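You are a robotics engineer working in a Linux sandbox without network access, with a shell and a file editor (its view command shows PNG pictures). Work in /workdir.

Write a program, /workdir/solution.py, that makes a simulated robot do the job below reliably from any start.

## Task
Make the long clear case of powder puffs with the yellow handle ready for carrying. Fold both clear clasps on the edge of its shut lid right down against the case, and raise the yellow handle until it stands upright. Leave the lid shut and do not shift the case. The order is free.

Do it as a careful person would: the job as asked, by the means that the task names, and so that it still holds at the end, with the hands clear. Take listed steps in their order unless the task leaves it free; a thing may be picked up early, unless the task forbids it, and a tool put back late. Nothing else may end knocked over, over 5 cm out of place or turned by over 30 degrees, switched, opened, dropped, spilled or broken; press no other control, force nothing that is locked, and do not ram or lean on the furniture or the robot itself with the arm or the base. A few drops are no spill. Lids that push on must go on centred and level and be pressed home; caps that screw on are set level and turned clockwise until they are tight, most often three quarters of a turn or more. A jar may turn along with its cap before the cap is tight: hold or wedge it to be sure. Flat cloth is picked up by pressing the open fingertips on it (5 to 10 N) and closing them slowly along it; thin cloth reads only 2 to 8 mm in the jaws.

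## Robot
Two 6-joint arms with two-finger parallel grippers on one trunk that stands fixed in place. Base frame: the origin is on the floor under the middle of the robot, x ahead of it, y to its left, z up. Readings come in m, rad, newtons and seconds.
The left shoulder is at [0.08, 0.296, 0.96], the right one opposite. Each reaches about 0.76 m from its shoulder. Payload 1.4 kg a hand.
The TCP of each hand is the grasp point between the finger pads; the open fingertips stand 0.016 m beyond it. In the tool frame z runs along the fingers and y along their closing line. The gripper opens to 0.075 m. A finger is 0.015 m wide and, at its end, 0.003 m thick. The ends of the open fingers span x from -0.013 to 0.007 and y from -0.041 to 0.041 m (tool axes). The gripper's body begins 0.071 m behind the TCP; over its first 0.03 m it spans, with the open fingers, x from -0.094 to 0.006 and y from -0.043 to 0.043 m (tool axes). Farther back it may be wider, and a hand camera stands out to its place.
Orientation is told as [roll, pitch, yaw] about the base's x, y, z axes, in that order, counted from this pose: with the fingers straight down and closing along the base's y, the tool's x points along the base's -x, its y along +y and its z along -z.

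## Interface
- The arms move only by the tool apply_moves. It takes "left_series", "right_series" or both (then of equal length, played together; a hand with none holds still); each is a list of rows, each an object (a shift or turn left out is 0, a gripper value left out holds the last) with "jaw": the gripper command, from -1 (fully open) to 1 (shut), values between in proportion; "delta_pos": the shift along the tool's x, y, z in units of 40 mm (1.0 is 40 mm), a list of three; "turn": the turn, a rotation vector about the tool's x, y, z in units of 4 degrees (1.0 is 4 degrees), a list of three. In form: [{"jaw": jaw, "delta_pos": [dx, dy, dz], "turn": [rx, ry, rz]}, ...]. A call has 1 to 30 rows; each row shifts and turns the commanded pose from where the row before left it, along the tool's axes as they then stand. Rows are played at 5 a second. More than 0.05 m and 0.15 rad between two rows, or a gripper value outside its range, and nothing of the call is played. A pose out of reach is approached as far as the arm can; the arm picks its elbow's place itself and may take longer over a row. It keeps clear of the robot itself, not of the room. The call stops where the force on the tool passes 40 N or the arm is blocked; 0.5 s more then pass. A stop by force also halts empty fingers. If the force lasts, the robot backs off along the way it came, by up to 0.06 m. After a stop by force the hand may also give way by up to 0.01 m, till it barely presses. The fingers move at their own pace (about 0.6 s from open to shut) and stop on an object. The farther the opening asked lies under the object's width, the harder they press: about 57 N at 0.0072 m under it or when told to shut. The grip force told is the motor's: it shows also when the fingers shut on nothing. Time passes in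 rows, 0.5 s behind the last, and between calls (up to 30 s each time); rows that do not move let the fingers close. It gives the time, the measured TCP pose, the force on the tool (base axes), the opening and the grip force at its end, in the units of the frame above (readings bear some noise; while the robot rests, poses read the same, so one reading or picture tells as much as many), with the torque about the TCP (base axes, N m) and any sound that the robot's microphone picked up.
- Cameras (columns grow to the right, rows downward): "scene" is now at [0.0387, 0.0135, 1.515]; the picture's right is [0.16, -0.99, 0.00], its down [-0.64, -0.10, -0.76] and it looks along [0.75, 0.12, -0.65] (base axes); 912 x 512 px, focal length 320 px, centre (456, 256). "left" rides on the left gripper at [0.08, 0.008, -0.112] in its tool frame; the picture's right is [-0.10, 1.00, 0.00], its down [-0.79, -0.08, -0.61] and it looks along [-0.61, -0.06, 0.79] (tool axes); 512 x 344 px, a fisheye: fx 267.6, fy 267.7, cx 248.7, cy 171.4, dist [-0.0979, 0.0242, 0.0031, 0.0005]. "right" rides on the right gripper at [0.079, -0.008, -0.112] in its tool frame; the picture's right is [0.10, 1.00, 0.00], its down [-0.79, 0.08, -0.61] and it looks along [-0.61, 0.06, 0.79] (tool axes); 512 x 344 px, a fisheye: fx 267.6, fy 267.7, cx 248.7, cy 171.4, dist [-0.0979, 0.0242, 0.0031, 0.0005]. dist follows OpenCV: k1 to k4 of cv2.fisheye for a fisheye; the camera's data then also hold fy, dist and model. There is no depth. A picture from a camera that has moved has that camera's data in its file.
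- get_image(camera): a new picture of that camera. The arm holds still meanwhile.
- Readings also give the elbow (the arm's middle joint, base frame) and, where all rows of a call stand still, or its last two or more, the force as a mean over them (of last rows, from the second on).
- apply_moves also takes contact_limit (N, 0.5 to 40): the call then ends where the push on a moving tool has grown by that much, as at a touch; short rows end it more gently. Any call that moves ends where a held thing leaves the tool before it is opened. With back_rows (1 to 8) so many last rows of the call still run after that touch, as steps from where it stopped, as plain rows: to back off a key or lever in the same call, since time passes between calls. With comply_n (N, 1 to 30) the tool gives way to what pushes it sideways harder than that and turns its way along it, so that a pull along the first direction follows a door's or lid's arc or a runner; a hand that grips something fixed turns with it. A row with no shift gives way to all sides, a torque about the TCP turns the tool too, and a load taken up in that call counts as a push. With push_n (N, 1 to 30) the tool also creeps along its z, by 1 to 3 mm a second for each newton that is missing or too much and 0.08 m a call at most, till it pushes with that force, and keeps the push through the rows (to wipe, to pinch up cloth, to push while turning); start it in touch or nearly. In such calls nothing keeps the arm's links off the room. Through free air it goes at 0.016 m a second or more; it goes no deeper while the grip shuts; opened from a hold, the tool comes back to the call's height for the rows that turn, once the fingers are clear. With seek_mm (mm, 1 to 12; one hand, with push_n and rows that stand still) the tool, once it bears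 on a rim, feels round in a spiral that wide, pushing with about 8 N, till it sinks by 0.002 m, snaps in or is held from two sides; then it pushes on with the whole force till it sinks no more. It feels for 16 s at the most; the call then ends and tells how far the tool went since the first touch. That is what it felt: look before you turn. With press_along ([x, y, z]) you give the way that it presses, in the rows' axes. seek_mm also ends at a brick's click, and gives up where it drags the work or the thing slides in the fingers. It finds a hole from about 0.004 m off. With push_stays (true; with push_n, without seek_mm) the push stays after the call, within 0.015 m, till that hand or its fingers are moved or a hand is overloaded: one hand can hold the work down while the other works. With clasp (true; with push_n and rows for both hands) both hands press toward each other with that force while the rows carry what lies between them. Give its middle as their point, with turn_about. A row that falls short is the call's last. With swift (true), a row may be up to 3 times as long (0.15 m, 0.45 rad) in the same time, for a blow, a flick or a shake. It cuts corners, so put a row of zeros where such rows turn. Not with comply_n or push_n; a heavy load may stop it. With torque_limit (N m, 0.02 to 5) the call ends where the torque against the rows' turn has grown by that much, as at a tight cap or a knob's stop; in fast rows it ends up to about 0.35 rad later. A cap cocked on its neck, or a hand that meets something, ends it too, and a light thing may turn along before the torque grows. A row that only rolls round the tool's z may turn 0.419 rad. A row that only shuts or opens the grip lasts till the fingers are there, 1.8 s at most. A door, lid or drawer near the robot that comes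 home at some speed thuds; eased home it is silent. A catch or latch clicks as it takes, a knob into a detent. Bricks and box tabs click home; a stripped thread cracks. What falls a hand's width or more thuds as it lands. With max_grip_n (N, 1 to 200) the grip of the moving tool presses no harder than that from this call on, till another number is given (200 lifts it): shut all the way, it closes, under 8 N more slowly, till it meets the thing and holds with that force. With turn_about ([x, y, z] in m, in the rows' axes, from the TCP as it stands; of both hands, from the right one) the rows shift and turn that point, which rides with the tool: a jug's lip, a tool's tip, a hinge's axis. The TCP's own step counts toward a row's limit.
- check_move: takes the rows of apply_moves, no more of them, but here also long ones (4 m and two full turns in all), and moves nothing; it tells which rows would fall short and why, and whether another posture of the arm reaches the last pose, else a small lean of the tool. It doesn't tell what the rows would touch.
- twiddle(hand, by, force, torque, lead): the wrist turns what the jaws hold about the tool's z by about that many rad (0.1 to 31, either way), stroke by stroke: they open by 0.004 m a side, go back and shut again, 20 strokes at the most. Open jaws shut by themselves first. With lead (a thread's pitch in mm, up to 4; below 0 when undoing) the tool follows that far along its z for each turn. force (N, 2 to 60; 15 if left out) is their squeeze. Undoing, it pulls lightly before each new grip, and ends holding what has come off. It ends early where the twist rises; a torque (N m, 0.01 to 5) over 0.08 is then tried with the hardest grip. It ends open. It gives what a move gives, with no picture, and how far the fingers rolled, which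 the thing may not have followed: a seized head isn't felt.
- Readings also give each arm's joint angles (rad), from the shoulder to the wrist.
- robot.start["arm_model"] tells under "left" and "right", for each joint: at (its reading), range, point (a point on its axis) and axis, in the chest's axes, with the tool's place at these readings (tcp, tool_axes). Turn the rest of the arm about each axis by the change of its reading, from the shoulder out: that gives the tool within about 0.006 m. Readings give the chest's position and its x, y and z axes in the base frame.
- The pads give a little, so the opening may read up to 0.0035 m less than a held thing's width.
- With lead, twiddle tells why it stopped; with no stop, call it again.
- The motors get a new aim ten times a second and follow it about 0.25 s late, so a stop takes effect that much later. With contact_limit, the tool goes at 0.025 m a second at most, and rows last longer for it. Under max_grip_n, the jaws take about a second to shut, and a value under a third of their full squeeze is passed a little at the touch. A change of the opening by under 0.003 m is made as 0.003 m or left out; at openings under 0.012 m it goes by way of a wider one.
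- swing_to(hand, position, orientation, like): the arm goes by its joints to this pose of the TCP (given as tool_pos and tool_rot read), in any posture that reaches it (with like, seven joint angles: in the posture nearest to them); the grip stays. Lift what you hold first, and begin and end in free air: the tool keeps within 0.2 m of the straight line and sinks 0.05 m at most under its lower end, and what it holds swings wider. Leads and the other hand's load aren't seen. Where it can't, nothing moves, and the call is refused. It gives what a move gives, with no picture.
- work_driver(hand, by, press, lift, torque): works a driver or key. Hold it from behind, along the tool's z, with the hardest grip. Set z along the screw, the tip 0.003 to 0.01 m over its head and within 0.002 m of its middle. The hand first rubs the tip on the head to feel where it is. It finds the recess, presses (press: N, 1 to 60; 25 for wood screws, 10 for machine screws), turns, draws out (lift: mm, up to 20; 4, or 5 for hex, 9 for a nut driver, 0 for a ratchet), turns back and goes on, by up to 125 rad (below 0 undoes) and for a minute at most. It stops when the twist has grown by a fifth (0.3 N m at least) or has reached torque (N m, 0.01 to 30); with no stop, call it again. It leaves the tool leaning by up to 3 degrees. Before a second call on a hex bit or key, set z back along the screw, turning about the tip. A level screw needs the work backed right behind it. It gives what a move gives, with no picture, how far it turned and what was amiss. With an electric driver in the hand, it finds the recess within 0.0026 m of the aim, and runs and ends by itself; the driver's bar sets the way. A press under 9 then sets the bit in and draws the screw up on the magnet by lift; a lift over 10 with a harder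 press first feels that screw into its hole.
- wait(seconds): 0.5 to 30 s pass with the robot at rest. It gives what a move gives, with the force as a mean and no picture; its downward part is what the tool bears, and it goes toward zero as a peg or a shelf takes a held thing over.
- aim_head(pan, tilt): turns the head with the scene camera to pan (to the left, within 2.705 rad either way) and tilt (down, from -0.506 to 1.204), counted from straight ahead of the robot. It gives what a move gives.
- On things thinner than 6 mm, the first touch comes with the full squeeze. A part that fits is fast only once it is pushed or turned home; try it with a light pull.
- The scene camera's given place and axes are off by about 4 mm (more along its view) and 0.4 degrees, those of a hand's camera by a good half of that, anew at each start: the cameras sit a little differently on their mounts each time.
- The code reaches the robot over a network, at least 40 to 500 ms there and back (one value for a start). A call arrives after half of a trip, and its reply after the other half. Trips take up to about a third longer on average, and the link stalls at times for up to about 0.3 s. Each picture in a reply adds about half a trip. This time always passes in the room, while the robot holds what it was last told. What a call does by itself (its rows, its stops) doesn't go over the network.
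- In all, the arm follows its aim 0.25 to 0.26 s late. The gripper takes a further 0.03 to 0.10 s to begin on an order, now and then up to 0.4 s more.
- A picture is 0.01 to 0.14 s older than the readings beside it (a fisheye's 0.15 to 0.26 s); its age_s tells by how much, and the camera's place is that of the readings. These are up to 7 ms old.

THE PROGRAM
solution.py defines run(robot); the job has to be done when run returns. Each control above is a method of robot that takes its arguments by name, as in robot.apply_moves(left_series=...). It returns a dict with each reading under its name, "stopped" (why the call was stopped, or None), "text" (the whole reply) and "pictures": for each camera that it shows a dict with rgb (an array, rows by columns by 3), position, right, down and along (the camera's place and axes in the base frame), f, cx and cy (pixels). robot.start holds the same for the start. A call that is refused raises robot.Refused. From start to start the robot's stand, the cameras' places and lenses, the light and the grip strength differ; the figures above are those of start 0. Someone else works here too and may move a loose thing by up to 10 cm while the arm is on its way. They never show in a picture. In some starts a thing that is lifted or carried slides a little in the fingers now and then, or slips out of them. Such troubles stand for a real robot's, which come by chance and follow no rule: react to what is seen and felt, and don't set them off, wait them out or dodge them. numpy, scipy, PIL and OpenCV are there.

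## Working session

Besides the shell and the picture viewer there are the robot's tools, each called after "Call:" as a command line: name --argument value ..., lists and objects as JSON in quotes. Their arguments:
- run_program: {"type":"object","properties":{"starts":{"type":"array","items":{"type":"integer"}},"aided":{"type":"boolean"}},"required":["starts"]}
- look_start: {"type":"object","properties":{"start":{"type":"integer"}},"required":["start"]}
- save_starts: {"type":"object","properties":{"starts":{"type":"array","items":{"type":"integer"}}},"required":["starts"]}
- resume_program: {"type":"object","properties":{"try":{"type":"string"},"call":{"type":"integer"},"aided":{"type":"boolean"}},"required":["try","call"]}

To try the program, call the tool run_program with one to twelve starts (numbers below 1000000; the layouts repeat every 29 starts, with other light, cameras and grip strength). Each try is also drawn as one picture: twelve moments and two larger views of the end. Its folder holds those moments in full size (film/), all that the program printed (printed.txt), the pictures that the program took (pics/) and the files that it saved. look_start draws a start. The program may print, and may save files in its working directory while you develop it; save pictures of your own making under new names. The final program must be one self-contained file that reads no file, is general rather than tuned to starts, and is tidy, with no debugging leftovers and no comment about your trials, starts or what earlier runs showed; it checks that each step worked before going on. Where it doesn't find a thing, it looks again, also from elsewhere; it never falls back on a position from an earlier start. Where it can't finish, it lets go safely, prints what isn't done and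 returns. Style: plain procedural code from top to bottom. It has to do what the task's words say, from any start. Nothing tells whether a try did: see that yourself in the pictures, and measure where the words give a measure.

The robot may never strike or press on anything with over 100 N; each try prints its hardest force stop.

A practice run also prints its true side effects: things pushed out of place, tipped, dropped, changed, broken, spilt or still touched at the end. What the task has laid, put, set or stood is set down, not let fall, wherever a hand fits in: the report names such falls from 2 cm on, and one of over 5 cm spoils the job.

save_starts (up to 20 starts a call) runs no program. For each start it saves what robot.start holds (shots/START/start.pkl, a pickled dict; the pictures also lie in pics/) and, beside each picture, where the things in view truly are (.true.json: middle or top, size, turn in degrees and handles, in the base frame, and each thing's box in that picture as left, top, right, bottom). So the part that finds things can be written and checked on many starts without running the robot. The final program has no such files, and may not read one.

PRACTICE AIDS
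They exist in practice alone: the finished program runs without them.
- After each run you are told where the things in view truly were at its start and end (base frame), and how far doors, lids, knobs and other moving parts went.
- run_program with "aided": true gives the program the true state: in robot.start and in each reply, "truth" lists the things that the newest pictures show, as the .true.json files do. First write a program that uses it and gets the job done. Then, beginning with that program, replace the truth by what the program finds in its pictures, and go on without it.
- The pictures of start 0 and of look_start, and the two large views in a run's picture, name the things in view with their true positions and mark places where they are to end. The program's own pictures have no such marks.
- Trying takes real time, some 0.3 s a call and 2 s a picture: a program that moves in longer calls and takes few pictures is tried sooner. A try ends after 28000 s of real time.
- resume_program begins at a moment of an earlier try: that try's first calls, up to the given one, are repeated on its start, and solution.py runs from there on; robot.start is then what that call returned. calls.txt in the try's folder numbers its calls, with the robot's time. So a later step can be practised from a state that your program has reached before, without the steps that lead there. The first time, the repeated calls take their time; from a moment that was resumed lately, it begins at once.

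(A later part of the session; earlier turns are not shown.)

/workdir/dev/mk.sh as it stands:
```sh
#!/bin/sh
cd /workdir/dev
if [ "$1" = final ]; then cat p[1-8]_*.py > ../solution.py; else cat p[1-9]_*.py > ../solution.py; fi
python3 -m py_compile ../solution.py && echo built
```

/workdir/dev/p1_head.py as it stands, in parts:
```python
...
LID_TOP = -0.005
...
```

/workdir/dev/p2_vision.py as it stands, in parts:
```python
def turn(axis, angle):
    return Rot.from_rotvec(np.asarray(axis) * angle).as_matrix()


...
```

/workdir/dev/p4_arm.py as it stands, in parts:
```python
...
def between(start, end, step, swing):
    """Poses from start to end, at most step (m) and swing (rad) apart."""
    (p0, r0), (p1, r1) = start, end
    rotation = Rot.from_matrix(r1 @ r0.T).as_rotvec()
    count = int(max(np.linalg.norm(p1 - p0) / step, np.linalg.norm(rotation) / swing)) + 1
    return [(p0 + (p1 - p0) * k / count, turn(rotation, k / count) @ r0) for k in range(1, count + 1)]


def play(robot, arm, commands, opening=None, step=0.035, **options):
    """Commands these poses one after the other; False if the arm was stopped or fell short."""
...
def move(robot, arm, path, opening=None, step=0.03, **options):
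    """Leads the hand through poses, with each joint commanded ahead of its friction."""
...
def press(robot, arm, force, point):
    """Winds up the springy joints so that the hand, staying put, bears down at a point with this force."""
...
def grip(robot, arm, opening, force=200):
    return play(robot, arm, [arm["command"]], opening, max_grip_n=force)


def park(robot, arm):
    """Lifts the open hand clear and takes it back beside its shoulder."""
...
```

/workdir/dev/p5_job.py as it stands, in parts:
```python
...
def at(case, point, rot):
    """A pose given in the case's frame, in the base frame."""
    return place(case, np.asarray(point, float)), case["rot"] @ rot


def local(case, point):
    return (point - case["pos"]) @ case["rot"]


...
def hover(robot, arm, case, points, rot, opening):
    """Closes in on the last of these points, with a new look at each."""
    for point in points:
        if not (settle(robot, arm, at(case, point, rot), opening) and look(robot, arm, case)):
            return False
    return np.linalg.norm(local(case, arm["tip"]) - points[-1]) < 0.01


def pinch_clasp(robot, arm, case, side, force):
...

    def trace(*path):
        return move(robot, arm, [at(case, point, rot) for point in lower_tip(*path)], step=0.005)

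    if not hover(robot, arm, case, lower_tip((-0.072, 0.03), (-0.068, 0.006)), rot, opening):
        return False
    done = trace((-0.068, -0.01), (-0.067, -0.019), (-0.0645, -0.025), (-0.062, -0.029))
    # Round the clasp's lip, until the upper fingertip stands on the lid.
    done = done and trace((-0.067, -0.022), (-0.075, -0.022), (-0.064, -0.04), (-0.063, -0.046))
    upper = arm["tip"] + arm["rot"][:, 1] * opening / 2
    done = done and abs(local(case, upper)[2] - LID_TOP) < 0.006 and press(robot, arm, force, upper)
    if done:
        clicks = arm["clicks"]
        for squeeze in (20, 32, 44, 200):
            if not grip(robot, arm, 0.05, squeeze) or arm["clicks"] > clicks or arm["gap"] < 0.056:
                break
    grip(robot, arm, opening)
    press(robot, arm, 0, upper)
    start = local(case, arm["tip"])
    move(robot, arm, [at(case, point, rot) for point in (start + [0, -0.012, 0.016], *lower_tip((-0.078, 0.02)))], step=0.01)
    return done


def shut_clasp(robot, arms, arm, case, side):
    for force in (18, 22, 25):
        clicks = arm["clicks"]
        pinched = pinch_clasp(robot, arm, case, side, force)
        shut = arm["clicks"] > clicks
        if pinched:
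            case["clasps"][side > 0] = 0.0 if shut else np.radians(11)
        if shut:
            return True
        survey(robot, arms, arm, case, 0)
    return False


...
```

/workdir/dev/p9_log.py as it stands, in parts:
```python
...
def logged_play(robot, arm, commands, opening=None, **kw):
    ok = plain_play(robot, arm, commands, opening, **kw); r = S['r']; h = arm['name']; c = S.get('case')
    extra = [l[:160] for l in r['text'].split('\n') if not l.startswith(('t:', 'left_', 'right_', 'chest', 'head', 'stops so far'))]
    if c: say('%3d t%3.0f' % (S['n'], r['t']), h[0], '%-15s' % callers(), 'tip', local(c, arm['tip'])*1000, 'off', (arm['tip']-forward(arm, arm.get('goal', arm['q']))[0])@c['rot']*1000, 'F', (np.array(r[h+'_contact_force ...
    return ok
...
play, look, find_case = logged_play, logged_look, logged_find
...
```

View /workdir/runs/018_start1/film.png

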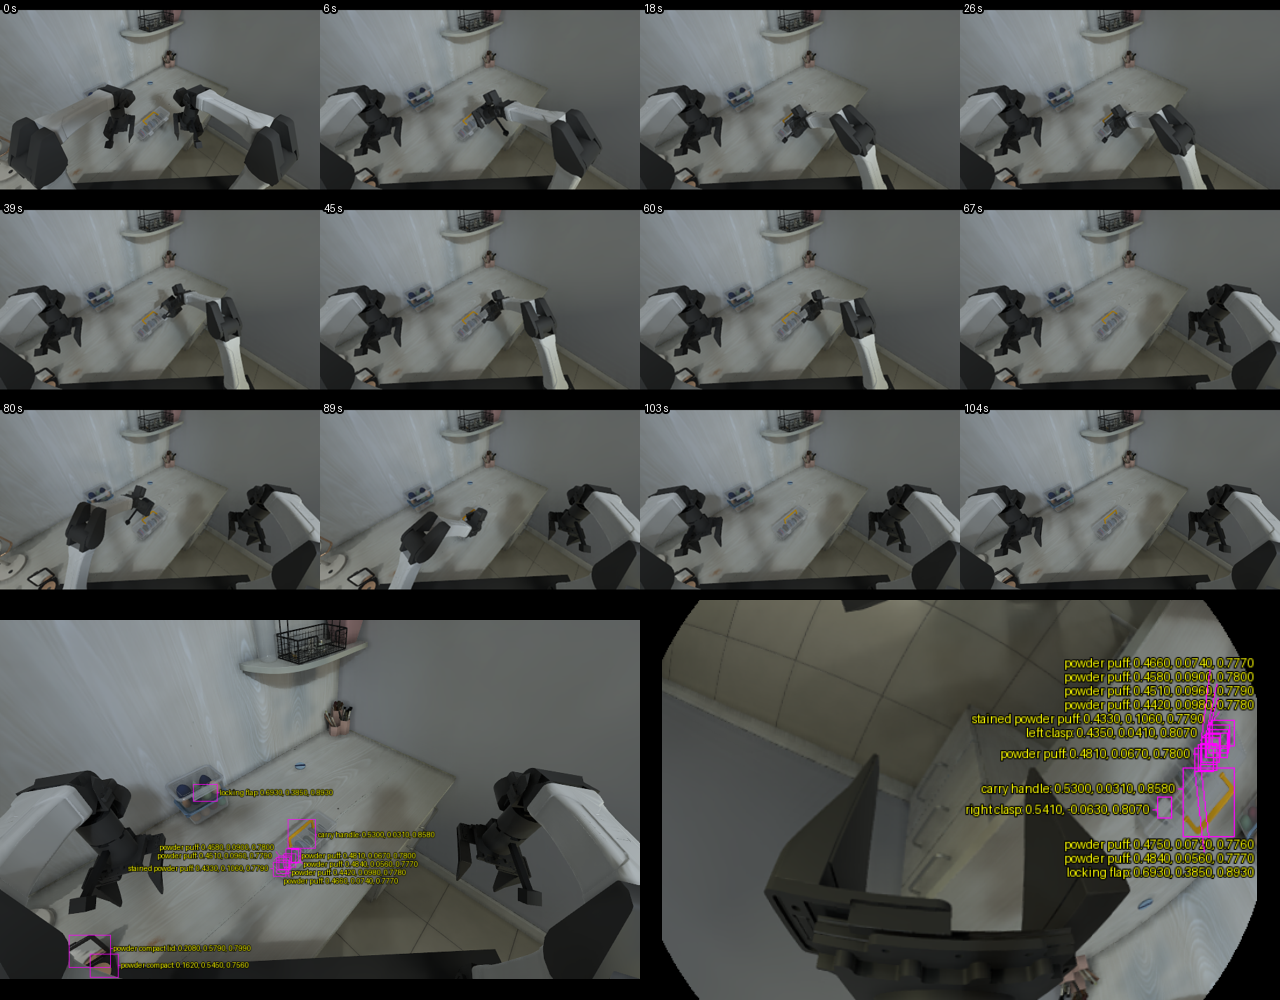

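```bash
cd /workdir/dev && python3 - <<'E'
s=open('p9_log.py').read()
s=s.replace("if not l.startswith(('t:', 'left_', 'right_', 'chest', 'head', 'stops so far'))]","if not l.startswith(('t:', 'left_', 'right_', 'chest', 'head', 'stops so far')) and 'joints allow' not in l]")
open('p9_log.py','w').write(s)
s=open('p5_job.py').read()
old=s[s.index("    done = done and trace((-0.067, -0.022)"):s.index("    start = local(case, arm[\"tip\"])\n    move(robot, arm, [at(case, point, rot) for point in (start")]
new='''    done = done and trace((-0.067, -0.022), (-0.076, -0.022), (-0.066, -0.04), (-0.065, -0.046))
    upper = arm["tip"] + arm["rot"][:, 1] * opening / 2
    done = done and abs(local(case, upper)[2] - LID_TOP) < 0.006 and press(robot, arm, force, upper)
    if done:
        clicks = arm["clicks"]
        for squeeze in (20, 32, 44, 200):
            if not grip(robot, arm, 0.05, squeeze) or arm["clicks"] > clicks or arm["gap"] < 0.056:
                break
        for squeeze in (25, 15, 9):
            grip(robot, arm, 0.05, squeeze)
        grip(robot, arm, arm["gap"] + 0.001)
    press(robot, arm, 0, upper)
    grip(robot, arm, opening)
'''
s=s.replace(old,new)
s=s.replace('''    look(robot, arm, case)
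    park(robot, arm)
    print("handle"''','''    look(robot, arm, case)
    return
    park(robot, arm)
    print("handle"''')
open('p5_job.py','w').write(s)
E
cat > tr.sh <<'E'
#!/bin/sh
# usage: tr.sh pattern runs...
p="$1"; shift
for d in "$@"; do for f in /workdir/runs/$d*/trace.txt; do echo "== $f"; grep -E "$p" $f | tr -s ' ' | sed 's/\[ /[/g; s/ \]/]/g' | cut -c1-190; done; done
E
chmod +x tr.sh; ./mk.sh
```

```text
built
```

Call:
run_program --starts '[1,2]' --aided true

```text
start 1: the program ran to its end; ended at 83 s after 44 calls; force stops 0; side effects: puffd was pushed out of place; picture: runs/019_start1/film.png
truly, at the start (base frame, m): left clasp middle [0.42, 0.029, 0.817], turned to 74.8 degrees (shut 0.0, open 100.0); right clasp middle [0.524, -0.075, 0.817], turned to 74.8 degrees (shut 0.0, open 100.0); carry handle middle [0.537, 0.042, 0.829], turned to -0.0 degrees (shut 0.0, open 90.0); stained powder puff middle [0.425, 0.101, 0.779]; powder puff middle [0.433, 0.093, 0.778]; powder puff middle [0.443, 0.09, 0.779]; powder puff middle [0.449, 0.085, 0.78]; powder puff middle [0.457, 0.068, 0.777]; powder puff middle [0.466, 0.066, 0.776]; powder puff middle [0.472, 0.061, 0.78]; powder puff middle [0.475, 0.051, 0.777]; powder puff middle [0.49, 0.048, 0.778]; puff case lid middle [0.516, 0.021, 0.822], turned to -0.0 degrees (shut 0.0, open 184.0); powder puff middle [0.49, 0.036, 0.777]; powder puff middle [0.508, 0.033, 0.779]; powder puff middle [0.508, 0.021, 0.777]
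truly, at the end (base frame, m): left clasp middle [0.439, 0.047, 0.807], turned to -0.0 degrees (shut 0.0, open 100.0); right clasp middle [0.545, -0.057, 0.807], turned to -0.0 degrees (shut 0.0, open 100.0); carry handle middle [0.552, 0.056, 0.829], turned to -0.0 degrees (shut 0.0, open 90.0); puff case lid middle [0.532, 0.035, 0.822], turned to -0.0 degrees (shut 0.0, open 184.0); powder puff middle [0.598, -0.041, 0.777]; stained powder puff middle [0.566, -0.005, 0.777]; powder puff middle [0.582, -0.003, 0.781]; powder puff middle [0.593, -0.009, 0.774]; powder puff middle [0.57, 0.025, 0.776]; powder puff middle [0.562, 0.03, 0.777]; powder puff middle [0.553, 0.035, 0.778]; puff case middle [0.53, 0.033, 0.779], turned -45.0 degrees; powder puff middle [0.552, 0.046, 0.775]; powder puff middle [0.542, 0.053, 0.778]; powder puff middle [0.533, 0.06, 0.779]; powder puff middle [0.526, 0.067, 0.778]
truly, parts that move: left clasp turns from 0 (shut) to 100 (open) degrees: 74.8 at the start, -0 to 74.8 on the way, -0 at the end; right clasp turns from 0 (shut) to 100 (open) degrees: 74.8 at the start, -0 to 74.8 on the way, -0 at the end; carry handle turns from 0 (shut) to 90 (open) degrees: -0 at the start, -0 to -0 on the way, -0 at the end; puff case lid turns from 0 (shut) to 184 (open) degrees: -0 at the start, -0 to -0 on the way, -0 at the end; powder compact lid turns from 0 (shut) to 125 (open) degrees: 110 at the start, 110 to 110 on the way, 110 at the end
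clasp -1 True
clasp 1 True

start 2: the program ran to its end; ended at 70 s after 39 calls; force stops 0; side effects: none; picture: runs/019_start2/film.png
truly, at the start (base frame, m): left clasp middle [0.455, 0.065, 0.817], turned to 74.8 degrees (shut 0.0, open 100.0); right clasp middle [0.56, -0.04, 0.817], turned to 74.8 degrees (shut 0.0, open 100.0); carry handle middle [0.572, 0.077, 0.829], turned to -0.0 degrees (shut 0.0, open 90.0); stained powder puff middle [0.46, 0.136, 0.779]; powder puff middle [0.468, 0.128, 0.778]; powder puff middle [0.478, 0.125, 0.779]; powder puff middle [0.484, 0.12, 0.78]; powder puff middle [0.492, 0.104, 0.777]; powder puff middle [0.501, 0.101, 0.776]; powder puff middle [0.508, 0.096, 0.78]; powder puff middle [0.51, 0.086, 0.777]; powder puff middle [0.525, 0.084, 0.778]; puff case lid middle [0.552, 0.057, 0.822], turned to -0.0 degrees (shut 0.0, open 184.0); powder puff middle [0.525, 0.071, 0.777]; powder puff middle [0.543, 0.068, 0.779]; powder puff middle [0.543, 0.057, 0.777]
truly, at the end (base frame, m): left clasp middle [0.467, 0.075, 0.807], turned to -0.0 degrees (shut 0.0, open 100.0); right clasp middle [0.572, -0.029, 0.807], turned to -0.0 degrees (shut 0.0, open 100.0); carry handle middle [0.579, 0.084, 0.829], turned to -0.0 degrees (shut 0.0, open 90.0); puff case lid middle [0.559, 0.063, 0.822], turned to -0.0 degrees (shut 0.0, open 184.0); stained powder puff middle [0.591, 0.02, 0.777]; powder puff middle [0.624, -0.013, 0.778]; powder puff middle [0.606, 0.022, 0.782]; powder puff middle [0.608, 0.007, 0.775]; powder puff middle [0.577, 0.027, 0.776]; powder puff middle [0.572, 0.033, 0.777]; powder puff middle [0.568, 0.044, 0.778]; powder puff middle [0.563, 0.052, 0.775]; powder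 puff middle [0.549, 0.061, 0.777]; puff case middle [0.557, 0.061, 0.779], turned -45.0 degrees; powder puff middle [0.549, 0.073, 0.779]; powder puff middle [0.53, 0.076, 0.777]
truly, parts that move: left clasp turns from 0 (shut) to 100 (open) degrees: 74.8 at the start, -0 to 74.8 on the way, -0 at the end; right clasp turns from 0 (shut) to 100 (open) degrees: 74.8 at the start, -0 to 74.8 on the way, -0 at the end; carry handle turns from 0 (shut) to 90 (open) degrees: -0 at the start, -0 to -0 on the way, -0 at the end; puff case lid turns from 0 (shut) to 184 (open) degrees: -0 at the start, -0 to -0 on the way, -0 at the end; powder compact lid turns from 0 (shut) to 125 (open) degrees: 110 at the start, 110 to 110 on the way, 110 at the end
clasp -1 True
clasp 1 True
```

```bash
cd /workdir/dev && ./tr.sh "trace|press|grip|LOOK" 019
```

```text
== /workdir/runs/019_start1/trace.txt
 3 LOOK survey tip [-12.1 -100.4 75.4] ok sup 63 mis 0.42 H 0 err [-0.2 -2. -4.4] [-1.3 1.7 -1.6] | case [0. 0. 0.] 0.0 H -0 C [74.8 74.8] L -0
 5 LOOK pinch_c<shut_cl tip [-77.1 -46.7 44.3] ok sup 76 mis 0.43 H 0 err [5.9 -3.7 -4.4] [0.2 2. -2.4] | case [0. 0. 0.] 0.0 H -0 C [74.8 74.8] L -0
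 7 LOOK pinch_c<shut_cl tip [-83.2 -40.3 21.6] ok sup 59 mis 0.40 H 0 err [5.9 -4.6 -5.1] [-0. 2. -2.6] | case [0. 0. 0.] 0.0 H -0 C [74.8 74.8] L -0
 8 t 14 r move<trace tip [-83.4 -35.3 -12.] off [-0.9 -2.2 -1.] F [0. -6. 2.] gap 67.9 G0 | case [0. 0. 0.] 0.0 H -0 C [20.6 74.8] L -0
 9 t 18 r move<trace tip [-82. -34.5 -24.5] off [0.5 1.6 3.5] F [-0. -1. 2.] gap 67.9 G0 | case [-0.7 0.7 0.] 0.0 H -0 C [20.5 74.8] L -0
 10 t 20 r press<pinch_c tip [-83.5 -40.7 -32.1] off [-1. -4.5 -4.1] F [-0. -4. 20.] gap 68.6 G4 | case [-0.7 0.7 0.] 0.0 H -0 C [20.5 74.8] L -0
 11 t 26 r grip<pinch_c tip [-84.3 -40. -32.7] off [-1.8 -3.8 -4.7] F [0. -4. 18.] gap 67.2 G16 | case [0. 1.4 0.] 0.0 H -0 C [19.9 74.8] L -0
 12 t 27 r grip<pinch_c tip [-83.1 -36.7 -31.2] off [-0.6 -0.5 -3.2] F [1. -4. 18.] gap 64.8 G31 | case [-0.7 3.5 1.] 0.0 H -0 C [8.8 74.8] L -0
 13 t 28 r grip<pinch_c tip [-82.9 -34.1 -29.9] off [-0.4 2.1 -1.9] F [-1. -3. 18.] gap 63.0 G34 | case [0. 5.7 2.] 0.0 H -0 C [2. 74.8] L -0
 14 t 30 r grip<pinch_c tip [-81.9 -30. -25.2] off [0.7 6.2 2.8] F [-0. -6. 18.] gap 57.0 G53 | case [0. 12.7 5.] 0.0 H -0 C [-0. 74.8] L -0 heard: click
 15 t 31 r grip<pinch_c tip [-81.8 -34.1 -30.3] off [0.7 2. -2.4] F [-0. -1. 17.] gap 56.7 G22 | case [0.7 10.6 0.] 0.4 H -0 C [-0. 74.8] L -0
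 16 t 32 r grip<pinch_c tip [-81.7 -33.6 -29.9] off [0.8 2.6 -1.9] F [0. -3. 17.] gap 56.7 G17 | case [0.7 10.6 0.] 0.4 H -0 C [-0. 74.8] L -0
 17 t 33 r grip<pinch_c tip [-81.6 -33.2 -29.8] off [0.9 2.9 -1.8] F [-0. -3. 17.] gap 57.0 G12 | case [0.7 10.6 0.] 0.4 H -0 C [-0. 74.8] L -0
 18 t 35 r grip<pinch_c tip [-81.8 -34.1 -31.4] off [0.7 2. -3.4] F [1. -0. 17.] gap 58.4 G4 | case [0.7 12. 0.] 0.0 H -0 C [-0. 74.8] L -0
 19 t 38 r press<pinch_c tip [-80.5 -27. -22.4] off [2. 9.2 5.6] F [-0. 1. 1.] gap 57.7 G0 | case [0.7 12. 0.] 0.0 H -0 C [-0. 74.8] L -0
 20 t 39 r grip<pinch_c tip [-81.2 -30.1 -24.4] off [1.3 6.1 3.6] F [-0. -1. 1.] gap 67.5 G0 | case [0.7 12. 0.] 0.0 H -0 C [-0. 74.8] L -0
 23 LOOK pinch_c<shut_cl tip [71. -44.6 46.] FAILED sup 59 mis 0.40 H 0 err [7.5 0.5 -10.5] [-0. 2. -2.6] | case [0.7 12. 0.] 0.0 H -0 C [-0. 74.5] L -0
 25 LOOK survey<shut_cl tip [-2.6 -110.2 83.] ok sup 81 mis 0.35 H 0 err [2.8 -7. -6.7] [0.1 2.8 -2.] | case [0.7 12. 0.] 0.0 H -0 C [-0. 74.5] L -0
 27 LOOK pinch_c<shut_cl tip [65.9 -37. 58.4] ok sup 43 mis 0.50 H 0 err [0.3 -3.2 -1.5] [0.5 2.2 -2.5] | case [0.7 12. 0.] 0.0 H -0 C [-0. 74.5] L -0
 29 LOOK pinch_c<shut_cl tip [70.2 -39.7 24.6] ok sup 47 mis 0.49 H 0 err [0.6 -3.1 -0.7] [0.6 2.3 -2.4] | case [0.7 12. 0.] 0.0 H -0 C [-0. 74.5] L -0
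 30 t 57 r move<trace tip [70.1 -33.1 -10.1] off [0.6 0.1 0.9] F [-2. -4. 1.] gap 67.5 G0 | case [0.7 12. 0.] 0.0 H -0 C [-0. 16.9] L -0
 31 t 60 r move<trace tip [70.3 -33.7 -22.1] off [0.8 2.5 5.8] F [-3. -7. 2.] gap 67.5 G0 | case [0.7 12. 0.] 0.4 H -0 C [-0. 16.2] L -0
 32 t 63 r press<pinch_c tip [67.6 -40.6 -32.5] off [-1.9 -4.4 -4.5] F [-1. -4. 23.] gap 68.6 G5 | case [0.7 12. 0.] 0.4 H -0 C [-0. 16.2] L -0
 33 t 68 r grip<pinch_c tip [67.8 -39.1 -31.9] off [-1.7 -2.9 -3.9] F [1. -2. 24.] gap 65.5 G17 | case [0.7 12. 0.] 0.4 H -0 C [-0. 15.1] L -0
 34 t 70 r grip<pinch_c tip [67.7 -37.9 -31.7] off [-1.8 -1.7 -3.7] F [-1. -5. 22.] gap 64.4 G28 | case [0.7 13.4 1.] 0.4 H -0 C [-0. 10.8] L -0
 35 t 71 r grip<pinch_c tip [67.9 -36.8 -31.2] off [-1.6 -0.6 -3.2] F [-0. -5. 21.] gap 63.7 G41 | case [1.4 14.1 1.] 0.4 H -0 C [-0. 8.2] L -0
 36 t 72 r grip<pinch_c tip [68.3 -30.5 -26.1] off [-1.2 5.7 1.8] F [-0. -5. 22.] gap 56.3 G45 | case [0.7 23.3 4.] 0.4 H -0 C [-0. -0.] L -0 heard: click
 37 t 73 r grip<pinch_c tip [67.7 -35. -30.3] off [-1.8 1.2 -2.3] F [0. -4. 22.] gap 56.7 G25 | case [1.4 19.8 0.] 0.0 H -0 C [-0. -0.] L -0
 38 t 74 r grip<pinch_c tip [68.1 -35.2 -30.3] off [-1.4 1. -2.4] F [1. -3. 23.] gap 57.0 G17 | case [1.4 19.8 0.] 0.0 H -0 C [-0. -0.] L -0
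 39 t 75 r grip<pinch_c tip [68. -35.1 -30.3] off [-1.4 1.1 -2.3] F [1. -1. 22.] gap 57.0 G12 | case [1.4 19.8 0.] 0.0 H -0 C [-0. -0.] L -0
 40 t 76 r grip<pinch_c tip [68.2 -34.3 -30.6] off [-1.2 1.9 -2.6] F [1. 1. 22.] gap 58.8 G5 | case [1.4 21.2 0.] 0.4 H -0 C [-0. -0.] L -0
 41 t 79 r press<pinch_c tip [71.4 -27.3 -20.1] off [1.9 8.9 7.9] F [-1. -4. 0.] gap 58.1 G0 | case [1.4 21.2 0.] 0.4 H -0 C [-0. -0.] L -0
 42 t 81 r grip<pinch_c tip [72.5 -30.1 -22.4] off [3. 6.1 5.6] F [-1. -2. -0.] gap 67.9 G1 | case [1.4 21.2 0.] 0.4 H -0 C [-0. -0.] L -0
 44 LOOK tip [70.1 -57. 35.6] ok sup 44 mis 0.48 H 0 err [1.7 -2.6 -2.4] [0.9 2. -2.4] | case [1.4 21.2 0.] 0.4 H -0 C [-0. -0.] L -0
== /workdir/runs/019_start2/trace.txt
 3 LOOK survey tip [2.3 -104.6 71.6] ok sup 89 mis 0.44 H -0 err [3.8 0.2 -11.7] [-2.4 -1.7 -1.8] | case [0. 0. 0.] 0.0 H -0 C [74.8 74.8] L -0
 5 LOOK pinch_c<shut_cl tip [-76.5 -45.5 44.6] ok sup 82 mis 0.50 H -0 err [9.8 -0.5 -18.8] [-2.6 -2.6 -1.9] | case [0. 0. 0.] 0.0 H -0 C [74.8 74.8] L -0
 7 LOOK pinch_c<shut_cl tip [-84. -40. 21.9] ok sup 69 mis 0.47 H -0 err [10.2 -0.6 -19.5] [-2.7 -2.7 -1.9] | case [0. 0. 0.] 0.0 H -0 C [74.8 74.8] L -0
 8 t 14 r move<trace tip [-82.3 -34.6 -11.8] off [0.2 -1.4 -0.8] F [-1. -5. 1.] gap 68.0 G0 | case [0. 0. 0.] 0.0 H -0 C [20.2 74.8] L -0
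 9 t 17 r move<trace tip [-83.1 -36. -26.8] off [-0.6 0.2 1.2] F [-0. -4. 1.] gap 68.0 G0 | case [0. 0. 0.] 0.0 H -0 C [11.2 74.8] L -0
 10 t 20 r press<pinch_c tip [-83.1 -43.6 -38.3] off [-0.6 -7.4 -10.3] F [-2. 1. 19.] gap 68.7 G4 | case [0. 0. 0.] 0.0 H -0 C [11.2 74.8] L -0
 11 t 26 r grip<pinch_c tip [-84. -42.1 -37.8] off [-1.5 -5.9 -9.8] F [-1. -1. 17.] gap 65.1 G16 | case [0. 0. 0.] 0.0 H -0 C [10.2 74.8] L -0
 12 t 26 r grip<pinch_c tip [-83.8 -41.5 -37.7] off [-1.3 -5.3 -9.7] F [-1. -0. 18.] gap 64.9 G30 | case [0. 0. 0.] 0.0 H -0 C [9.2 74.8] L -0
 13 t 28 r grip<pinch_c tip [-83.5 -39.6 -36.1] off [-1. -3.4 -8.1] F [-1. -3. 19.] gap 64.3 G40 | case [0. 0. 0.] 0.0 H -0 C [7.5 74.8] L -0
 14 t 28 r grip<pinch_c tip [-83.1 -34.5 -33.] off [-0.6 1.6 -5.1] F [-1. -2. 17.] gap 57.3 G38 | case [-0.7 9.2 2.] 0.0 H -0 C [-0. 74.8] L -0 heard: click
 15 t 30 r grip<pinch_c tip [-82.7 -37.4 -34.6] off [-0.2 -1.2 -6.6] F [-1. -2. 17.] gap 57.5 G25 | case [0. 5.7 0.] 0.0 H -0 C [-0. 74.8] L -0
 16 t 30 r grip<pinch_c tip [-82.6 -37.3 -34.6] off [-0.1 -1.1 -6.6] F [-2. -4. 17.] gap 57.5 G17 | case [0. 5.7 0.] 0.0 H -0 C [-0. 74.8] L -0
 17 t 31 r grip<pinch_c tip [-82.6 -37.4 -34.6] off [-0.1 -1.2 -6.6] F [-1. -3. 18.] gap 57.8 G11 | case [0. 5.7 0.] 0.0 H -0 C [-0. 74.8] L -0
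 18 t 33 r grip<pinch_c tip [-83.1 -38.2 -35.9] off [-0.6 -2. -7.9] F [-1. -1. 17.] gap 59.2 G5 | case [0. 7.1 0.] 0.0 H -0 C [-0. 74.8] L -0
 19 t 36 r press<pinch_c tip [-83. -31.1 -25.6] off [-0.5 5.1 2.3] F [-0. -0. 2.] gap 58.4 G0 | case [0. 7.1 0.] 0.0 H -0 C [-0. 74.8] L -0
 20 t 37 r grip<pinch_c tip [-82.6 -31.3 -25.8] off [-0.1 4.9 2.1] F [-0. 0. 1.] gap 68.5 G0 | case [0. 7.1 0.] 0.0 H -0 C [-0. 74.8] L -0
 23 LOOK pinch_c<shut_cl tip [63.7 -46.3 44.3] ok sup 51 mis 0.54 H 0 err [1.8 -0.3 -16.4] [-2.9 -1.7 -1.5] | case [0. 7.1 0.] 0.0 H -0 C [-0. 74.8] L -0
 25 LOOK pinch_c<shut_cl tip [68.7 -38.7 22.] ok sup 49 mis 0.50 H 0 err [2.7 -0.3 -16.4] [-3.1 -1.8 -1.7] | case [0. 7.1 0.] 0.0 H -0 C [-0. 74.8] L -0
 26 t 45 r move<trace tip [70. -32.6 -9.8] off [0.5 0.6 1.2] F [-3. -8. 1.] gap 68.5 G0 | case [0. 7.1 0.] 0.0 H -0 C [-0. 15.6] L -0
 27 t 48 r move<trace tip [70.4 -35.9 -26.] off [0.9 0.2 2.] F [-3. -7. 1.] gap 68.5 G0 | case [-0.7 7.8 0.] 0.4 H -0 C [-0. 11.1] L -0
 28 t 51 r press<pinch_c tip [70.6 -41.3 -36.5] off [1.1 -5.1 -8.5] F [-1. 1. 18.] gap 69.3 G4 | case [-0.7 7.8 0.] 0.4 H -0 C [-0. 11.1] L -0
 29 t 57 r grip<pinch_c tip [70.8 -38.7 -35.1] off [1.3 -2.6 -7.2] F [-1. -2. 17.] gap 64.9 G16 | case [0. 8.5 0.] 0.4 H -0 C [-0. 10.1] L -0
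 30 t 58 r grip<pinch_c tip [71.1 -38.4 -35.1] off [1.6 -2.2 -7.1] F [-1. -1. 18.] gap 64.5 G30 | case [0. 8.5 0.] 0.4 H -0 C [-0. 9.] L -0
 31 t 59 r grip<pinch_c tip [71.8 -35.6 -34.3] off [2.3 0.6 -6.4] F [0. 0. 16.] gap 62.2 G41 | case [0.7 10.6 1.] 0.4 H -0 C [0. -0.] L -0 heard: click
 32 t 60 r grip<pinch_c tip [71.9 -35.2 -34.1] off [2.4 0.9 -6.2] F [-1. 1. 16.] gap 62.2 G28 | case [0.7 10.6 1.] 0.4 H -0 C [-0. -0.] L -0
 33 t 61 r grip<pinch_c tip [71.3 -37.3 -34.9] off [1.8 -1.1 -6.9] F [-3. -4. 17.] gap 62.6 G18 | case [0. 8.5 0.] 0.4 H -0 C [-0. -0.] L -0
 34 t 62 r grip<pinch_c tip [71.3 -37.3 -34.8] off [1.8 -1.1 -6.8] F [-2. -3. 17.] gap 62.6 G12 | case [0. 8.5 0.] 0.4 H -0 C [-0. -0.] L -0
 35 t 63 r grip<pinch_c tip [72.5 -37.1 -35.2] off [3. -0.9 -7.2] F [-2. -1. 18.] gap 64.3 G4 | case [0.7 9.2 0.] 0.4 H -0 C [-0. -0.] L -0
 36 t 66 r press<pinch_c tip [72.7 -32.8 -25.8] off [3.2 3.4 2.2] F [-3. -6. 1.] gap 63.2 G0 | case [0.7 9.2 0.] 0.4 H -0 C [-0. -0.] L -0
 37 t 67 r grip<pinch_c tip [71.8 -34. -26.3] off [2.3 2.2 1.6] F [-1. -1. 1.] gap 68.3 G0 | case [0.7 9.2 0.] 0.4 H -0 C [-0. -0.] L -0
 39 LOOK tip [67.8 -52.6 34.3] ok sup 47 mis 0.54 H 0 err [0.6 -0.4 -18.1] [-2.7 -1.9 -1.8] | case [0.7 9.2 0.] 0.4 H -0 C [-0. -0.] L -0
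```

```bash
cd /workdir/dev && python3 - <<'E'
s=open('p5_job.py').read()
old=s[s.index("    if done:\n        clicks"):s.index("    start = local(case, arm[\"tip\"])\n    move(robot, arm, [at(case, point, rot) for point in (start")]
new='''    if done:
        clicks = arm["clicks"]
        for squeeze in (20, 30, 36, 40, 44, 48, 52, 200):
            if not grip(robot, arm, 0.054, squeeze) or arm["clicks"] > clicks or arm["gap"] < 0.058:
                break
        tip, axes = arm["command"]
        pivot = tip + axes[:, 1] * opening / 2
        swing = turn(case["rot"][:, 0], np.radians(3))
        goal = pivot - swing @ axes[:, 1] * (arm["gap"] + 0.002) / 2, swing @ axes
        play(robot, arm, between(arm["command"], goal, 0.01, 0.01))
        grip(robot, arm, 0.054, 12)
        press(robot, arm, 6, upper)
        grip(robot, arm, arm["gap"] + 0.002)
    press(robot, arm, 0, upper)
    grip(robot, arm, opening)
'''
s=s.replace(old,new).replace("for force in (18, 22, 25)","for force in (22, 25, 25)")
open('p5_job.py','w').write(s)
E
./mk.sh
```

```text
built
```

Call:
run_program --starts '[1,2,3]' --aided true

```text
start 1: the program ran to its end; ended at 89 s after 48 calls; force stops 0; side effects: none; picture: runs/020_start1/film.png
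truly, at the start (base frame, m): left clasp middle [0.42, 0.029, 0.817], turned to 74.8 degrees (shut 0.0, open 100.0); right clasp middle [0.524, -0.075, 0.817], turned to 74.8 degrees (shut 0.0, open 100.0); carry handle middle [0.537, 0.042, 0.829], turned to -0.0 degrees (shut 0.0, open 90.0); stained powder puff middle [0.425, 0.101, 0.779]; powder puff middle [0.433, 0.093, 0.778]; powder puff middle [0.443, 0.09, 0.779]; powder puff middle [0.449, 0.085, 0.78]; powder puff middle [0.457, 0.068, 0.777]; powder puff middle [0.466, 0.066, 0.776]; powder puff middle [0.472, 0.061, 0.78]; powder puff middle [0.475, 0.051, 0.777]; powder puff middle [0.49, 0.048, 0.778]; puff case lid middle [0.516, 0.021, 0.822], turned to -0.0 degrees (shut 0.0, open 184.0); powder puff middle [0.49, 0.036, 0.777]; powder puff middle [0.508, 0.033, 0.779]; powder puff middle [0.508, 0.021, 0.777]
truly, at the end (base frame, m): left clasp middle [0.427, 0.035, 0.807], turned to -0.0 degrees (shut 0.0, open 100.0); right clasp middle [0.532, -0.069, 0.807], turned to -0.0 degrees (shut 0.0, open 100.0); carry handle middle [0.54, 0.044, 0.829], turned to -0.0 degrees (shut 0.0, open 90.0); puff case lid middle [0.519, 0.023, 0.822], turned to -0.0 degrees (shut 0.0, open 184.0); powder puff middle [0.564, -0.019, 0.782]; powder puff middle [0.585, -0.052, 0.778]; stained powder puff middle [0.551, -0.02, 0.777]; powder puff middle [0.568, -0.033, 0.775]; powder puff middle [0.538, -0.012, 0.776]; powder puff middle [0.533, -0.005, 0.777]; powder puff middle [0.53, 0.005, 0.778]; powder puff middle [0.522, 0.01, 0.775]; powder puff middle [0.511, 0.023, 0.777]; puff case middle [0.517, 0.021, 0.779], turned -45.0 degrees; powder puff middle [0.511, 0.035, 0.779]; powder puff middle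 [0.492, 0.038, 0.777]
truly, parts that move: left clasp turns from 0 (shut) to 100 (open) degrees: 74.8 at the start, -0 to 74.8 on the way, -0 at the end; right clasp turns from 0 (shut) to 100 (open) degrees: 74.8 at the start, -0 to 74.8 on the way, -0 at the end; carry handle turns from 0 (shut) to 90 (open) degrees: -0 at the start, -0 to -0 on the way, -0 at the end; puff case lid turns from 0 (shut) to 184 (open) degrees: -0 at the start, -0 to -0 on the way, -0 at the end; powder compact lid turns from 0 (shut) to 125 (open) degrees: 110 at the start, 110 to 110 on the way, 110 at the end
clasp -1 True
clasp 1 True

start 2: the program ran to its end; ended at 84 s after 45 calls; force stops 0; side effects: none; picture: runs/020_start2/film.png
truly, at the start (base frame, m): left clasp middle [0.455, 0.065, 0.817], turned to 74.8 degrees (shut 0.0, open 100.0); right clasp middle [0.56, -0.04, 0.817], turned to 74.8 degrees (shut 0.0, open 100.0); carry handle middle [0.572, 0.077, 0.829], turned to -0.0 degrees (shut 0.0, open 90.0); stained powder puff middle [0.46, 0.136, 0.779]; powder puff middle [0.468, 0.128, 0.778]; powder puff middle [0.478, 0.125, 0.779]; powder puff middle [0.484, 0.12, 0.78]; powder puff middle [0.492, 0.104, 0.777]; powder puff middle [0.501, 0.101, 0.776]; powder puff middle [0.508, 0.096, 0.78]; powder puff middle [0.51, 0.086, 0.777]; powder puff middle [0.525, 0.084, 0.778]; puff case lid middle [0.552, 0.057, 0.822], turned to -0.0 degrees (shut 0.0, open 184.0); powder puff middle [0.525, 0.071, 0.777]; powder puff middle [0.543, 0.068, 0.779]; powder puff middle [0.543, 0.057, 0.777]
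truly, at the end (base frame, m): left clasp middle [0.462, 0.07, 0.807], turned to -0.0 degrees (shut 0.0, open 100.0); right clasp middle [0.567, -0.033, 0.807], turned to -0.0 degrees (shut 0.0, open 100.0); carry handle middle [0.574, 0.079, 0.829], turned to -0.0 degrees (shut 0.0, open 90.0); puff case lid middle [0.554, 0.059, 0.822], turned to -0.0 degrees (shut 0.0, open 184.0); powder puff middle [0.599, 0.016, 0.782]; stained powder puff middle [0.586, 0.016, 0.777]; powder puff middle [0.62, -0.016, 0.778]; powder puff middle [0.603, 0.002, 0.775]; powder puff middle [0.573, 0.024, 0.776]; powder puff middle [0.568, 0.03, 0.777]; powder puff middle [0.565, 0.04, 0.778]; powder puff middle [0.557, 0.046, 0.775]; powder puff middle [0.546, 0.058, 0.777]; puff case middle [0.552, 0.057, 0.779], turned -45.0 degrees; powder puff middle [0.546, 0.07, 0.779]; powder puff middle [0.528, 0.073, 0.777]
truly, parts that move: left clasp turns from 0 (shut) to 100 (open) degrees: 74.8 at the start, -0 to 74.8 on the way, -0 at the end; right clasp turns from 0 (shut) to 100 (open) degrees: 74.8 at the start, -0 to 74.8 on the way, -0 at the end; carry handle turns from 0 (shut) to 90 (open) degrees: -0 at the start, -0 to -0 on the way, -0 at the end; puff case lid turns from 0 (shut) to 184 (open) degrees: -0 at the start, -0 to -0 on the way, -0 at the end; powder compact lid turns from 0 (shut) to 125 (open) degrees: 110 at the start, 110 to 110 on the way, 110 at the end
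clasp -1 True
clasp 1 True

start 3: the program ran to its end; ended at 93 s after 46 calls; force stops 0; side effects: none; picture: runs/020_start3/film.png
truly, at the start (base frame, m): left clasp middle [0.455, 0.135, 0.817], turned to 74.8 degrees (shut 0.0, open 100.0); carry handle middle [0.572, 0.148, 0.829], turned to -0.0 degrees (shut 0.0, open 90.0); stained powder puff middle [0.46, 0.207, 0.779]; powder puff middle [0.469, 0.198, 0.778]; powder puff middle [0.478, 0.196, 0.779]; powder puff middle [0.484, 0.191, 0.78]; powder puff middle [0.492, 0.174, 0.777]; powder puff middle [0.501, 0.172, 0.776]; powder puff middle [0.508, 0.167, 0.78]; powder puff middle [0.51, 0.157, 0.777]; puff case lid middle [0.552, 0.127, 0.822], turned to -0.0 degrees (shut 0.0, open 184.0); powder puff middle [0.525, 0.154, 0.778]; powder puff middle [0.525, 0.142, 0.777]; powder puff middle [0.543, 0.139, 0.779]; powder puff middle [0.543, 0.127, 0.777]; puff case middle [0.55, 0.125, 0.779], turned -45.0 degrees
truly, at the end (base frame, m): left clasp middle [0.462, 0.14, 0.807], turned to -0.0 degrees (shut 0.0, open 100.0); right clasp middle [0.567, 0.037, 0.807], turned to -0.0 degrees (shut 0.0, open 100.0); carry handle middle [0.574, 0.149, 0.829], turned to -0.0 degrees (shut 0.0, open 90.0); puff case lid middle [0.554, 0.129, 0.822], turned to -0.0 degrees (shut 0.0, open 184.0); powder puff middle [0.599, 0.086, 0.782]; stained powder puff middle [0.585, 0.086, 0.777]; powder puff middle [0.573, 0.094, 0.776]; powder puff middle [0.603, 0.073, 0.775]; powder puff middle [0.62, 0.055, 0.778]; powder puff middle [0.568, 0.1, 0.777]; powder puff middle [0.565, 0.11, 0.778]; powder puff middle [0.557, 0.116, 0.775]; powder puff middle [0.546, 0.129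, 0.777]; puff case middle [0.552, 0.127, 0.779], turned -45.0 degrees; powder puff middle [0.549, 0.143, 0.779]; powder puff middle [0.527, 0.144, 0.777]
truly, parts that move: left clasp turns from 0 (shut) to 100 (open) degrees: 74.8 at the start, -0 to 74.8 on the way, -0 at the end; carry handle turns from 0 (shut) to 90 (open) degrees: -0 at the start, -0 to -0 on the way, -0 at the end; puff case lid turns from 0 (shut) to 184 (open) degrees: -0 at the start, -0 to 0.3 on the way, -0 at the end; powder compact lid turns from 0 (shut) to 125 (open) degrees: 110 at the start, 110 to 110 on the way, 110 at the end; right clasp turns from 0 (shut) to 100 (open) degrees: 74.8 at the start, -0 to 74.8 on the way, -0 at the end
clasp -1 True
clasp 1 True
```

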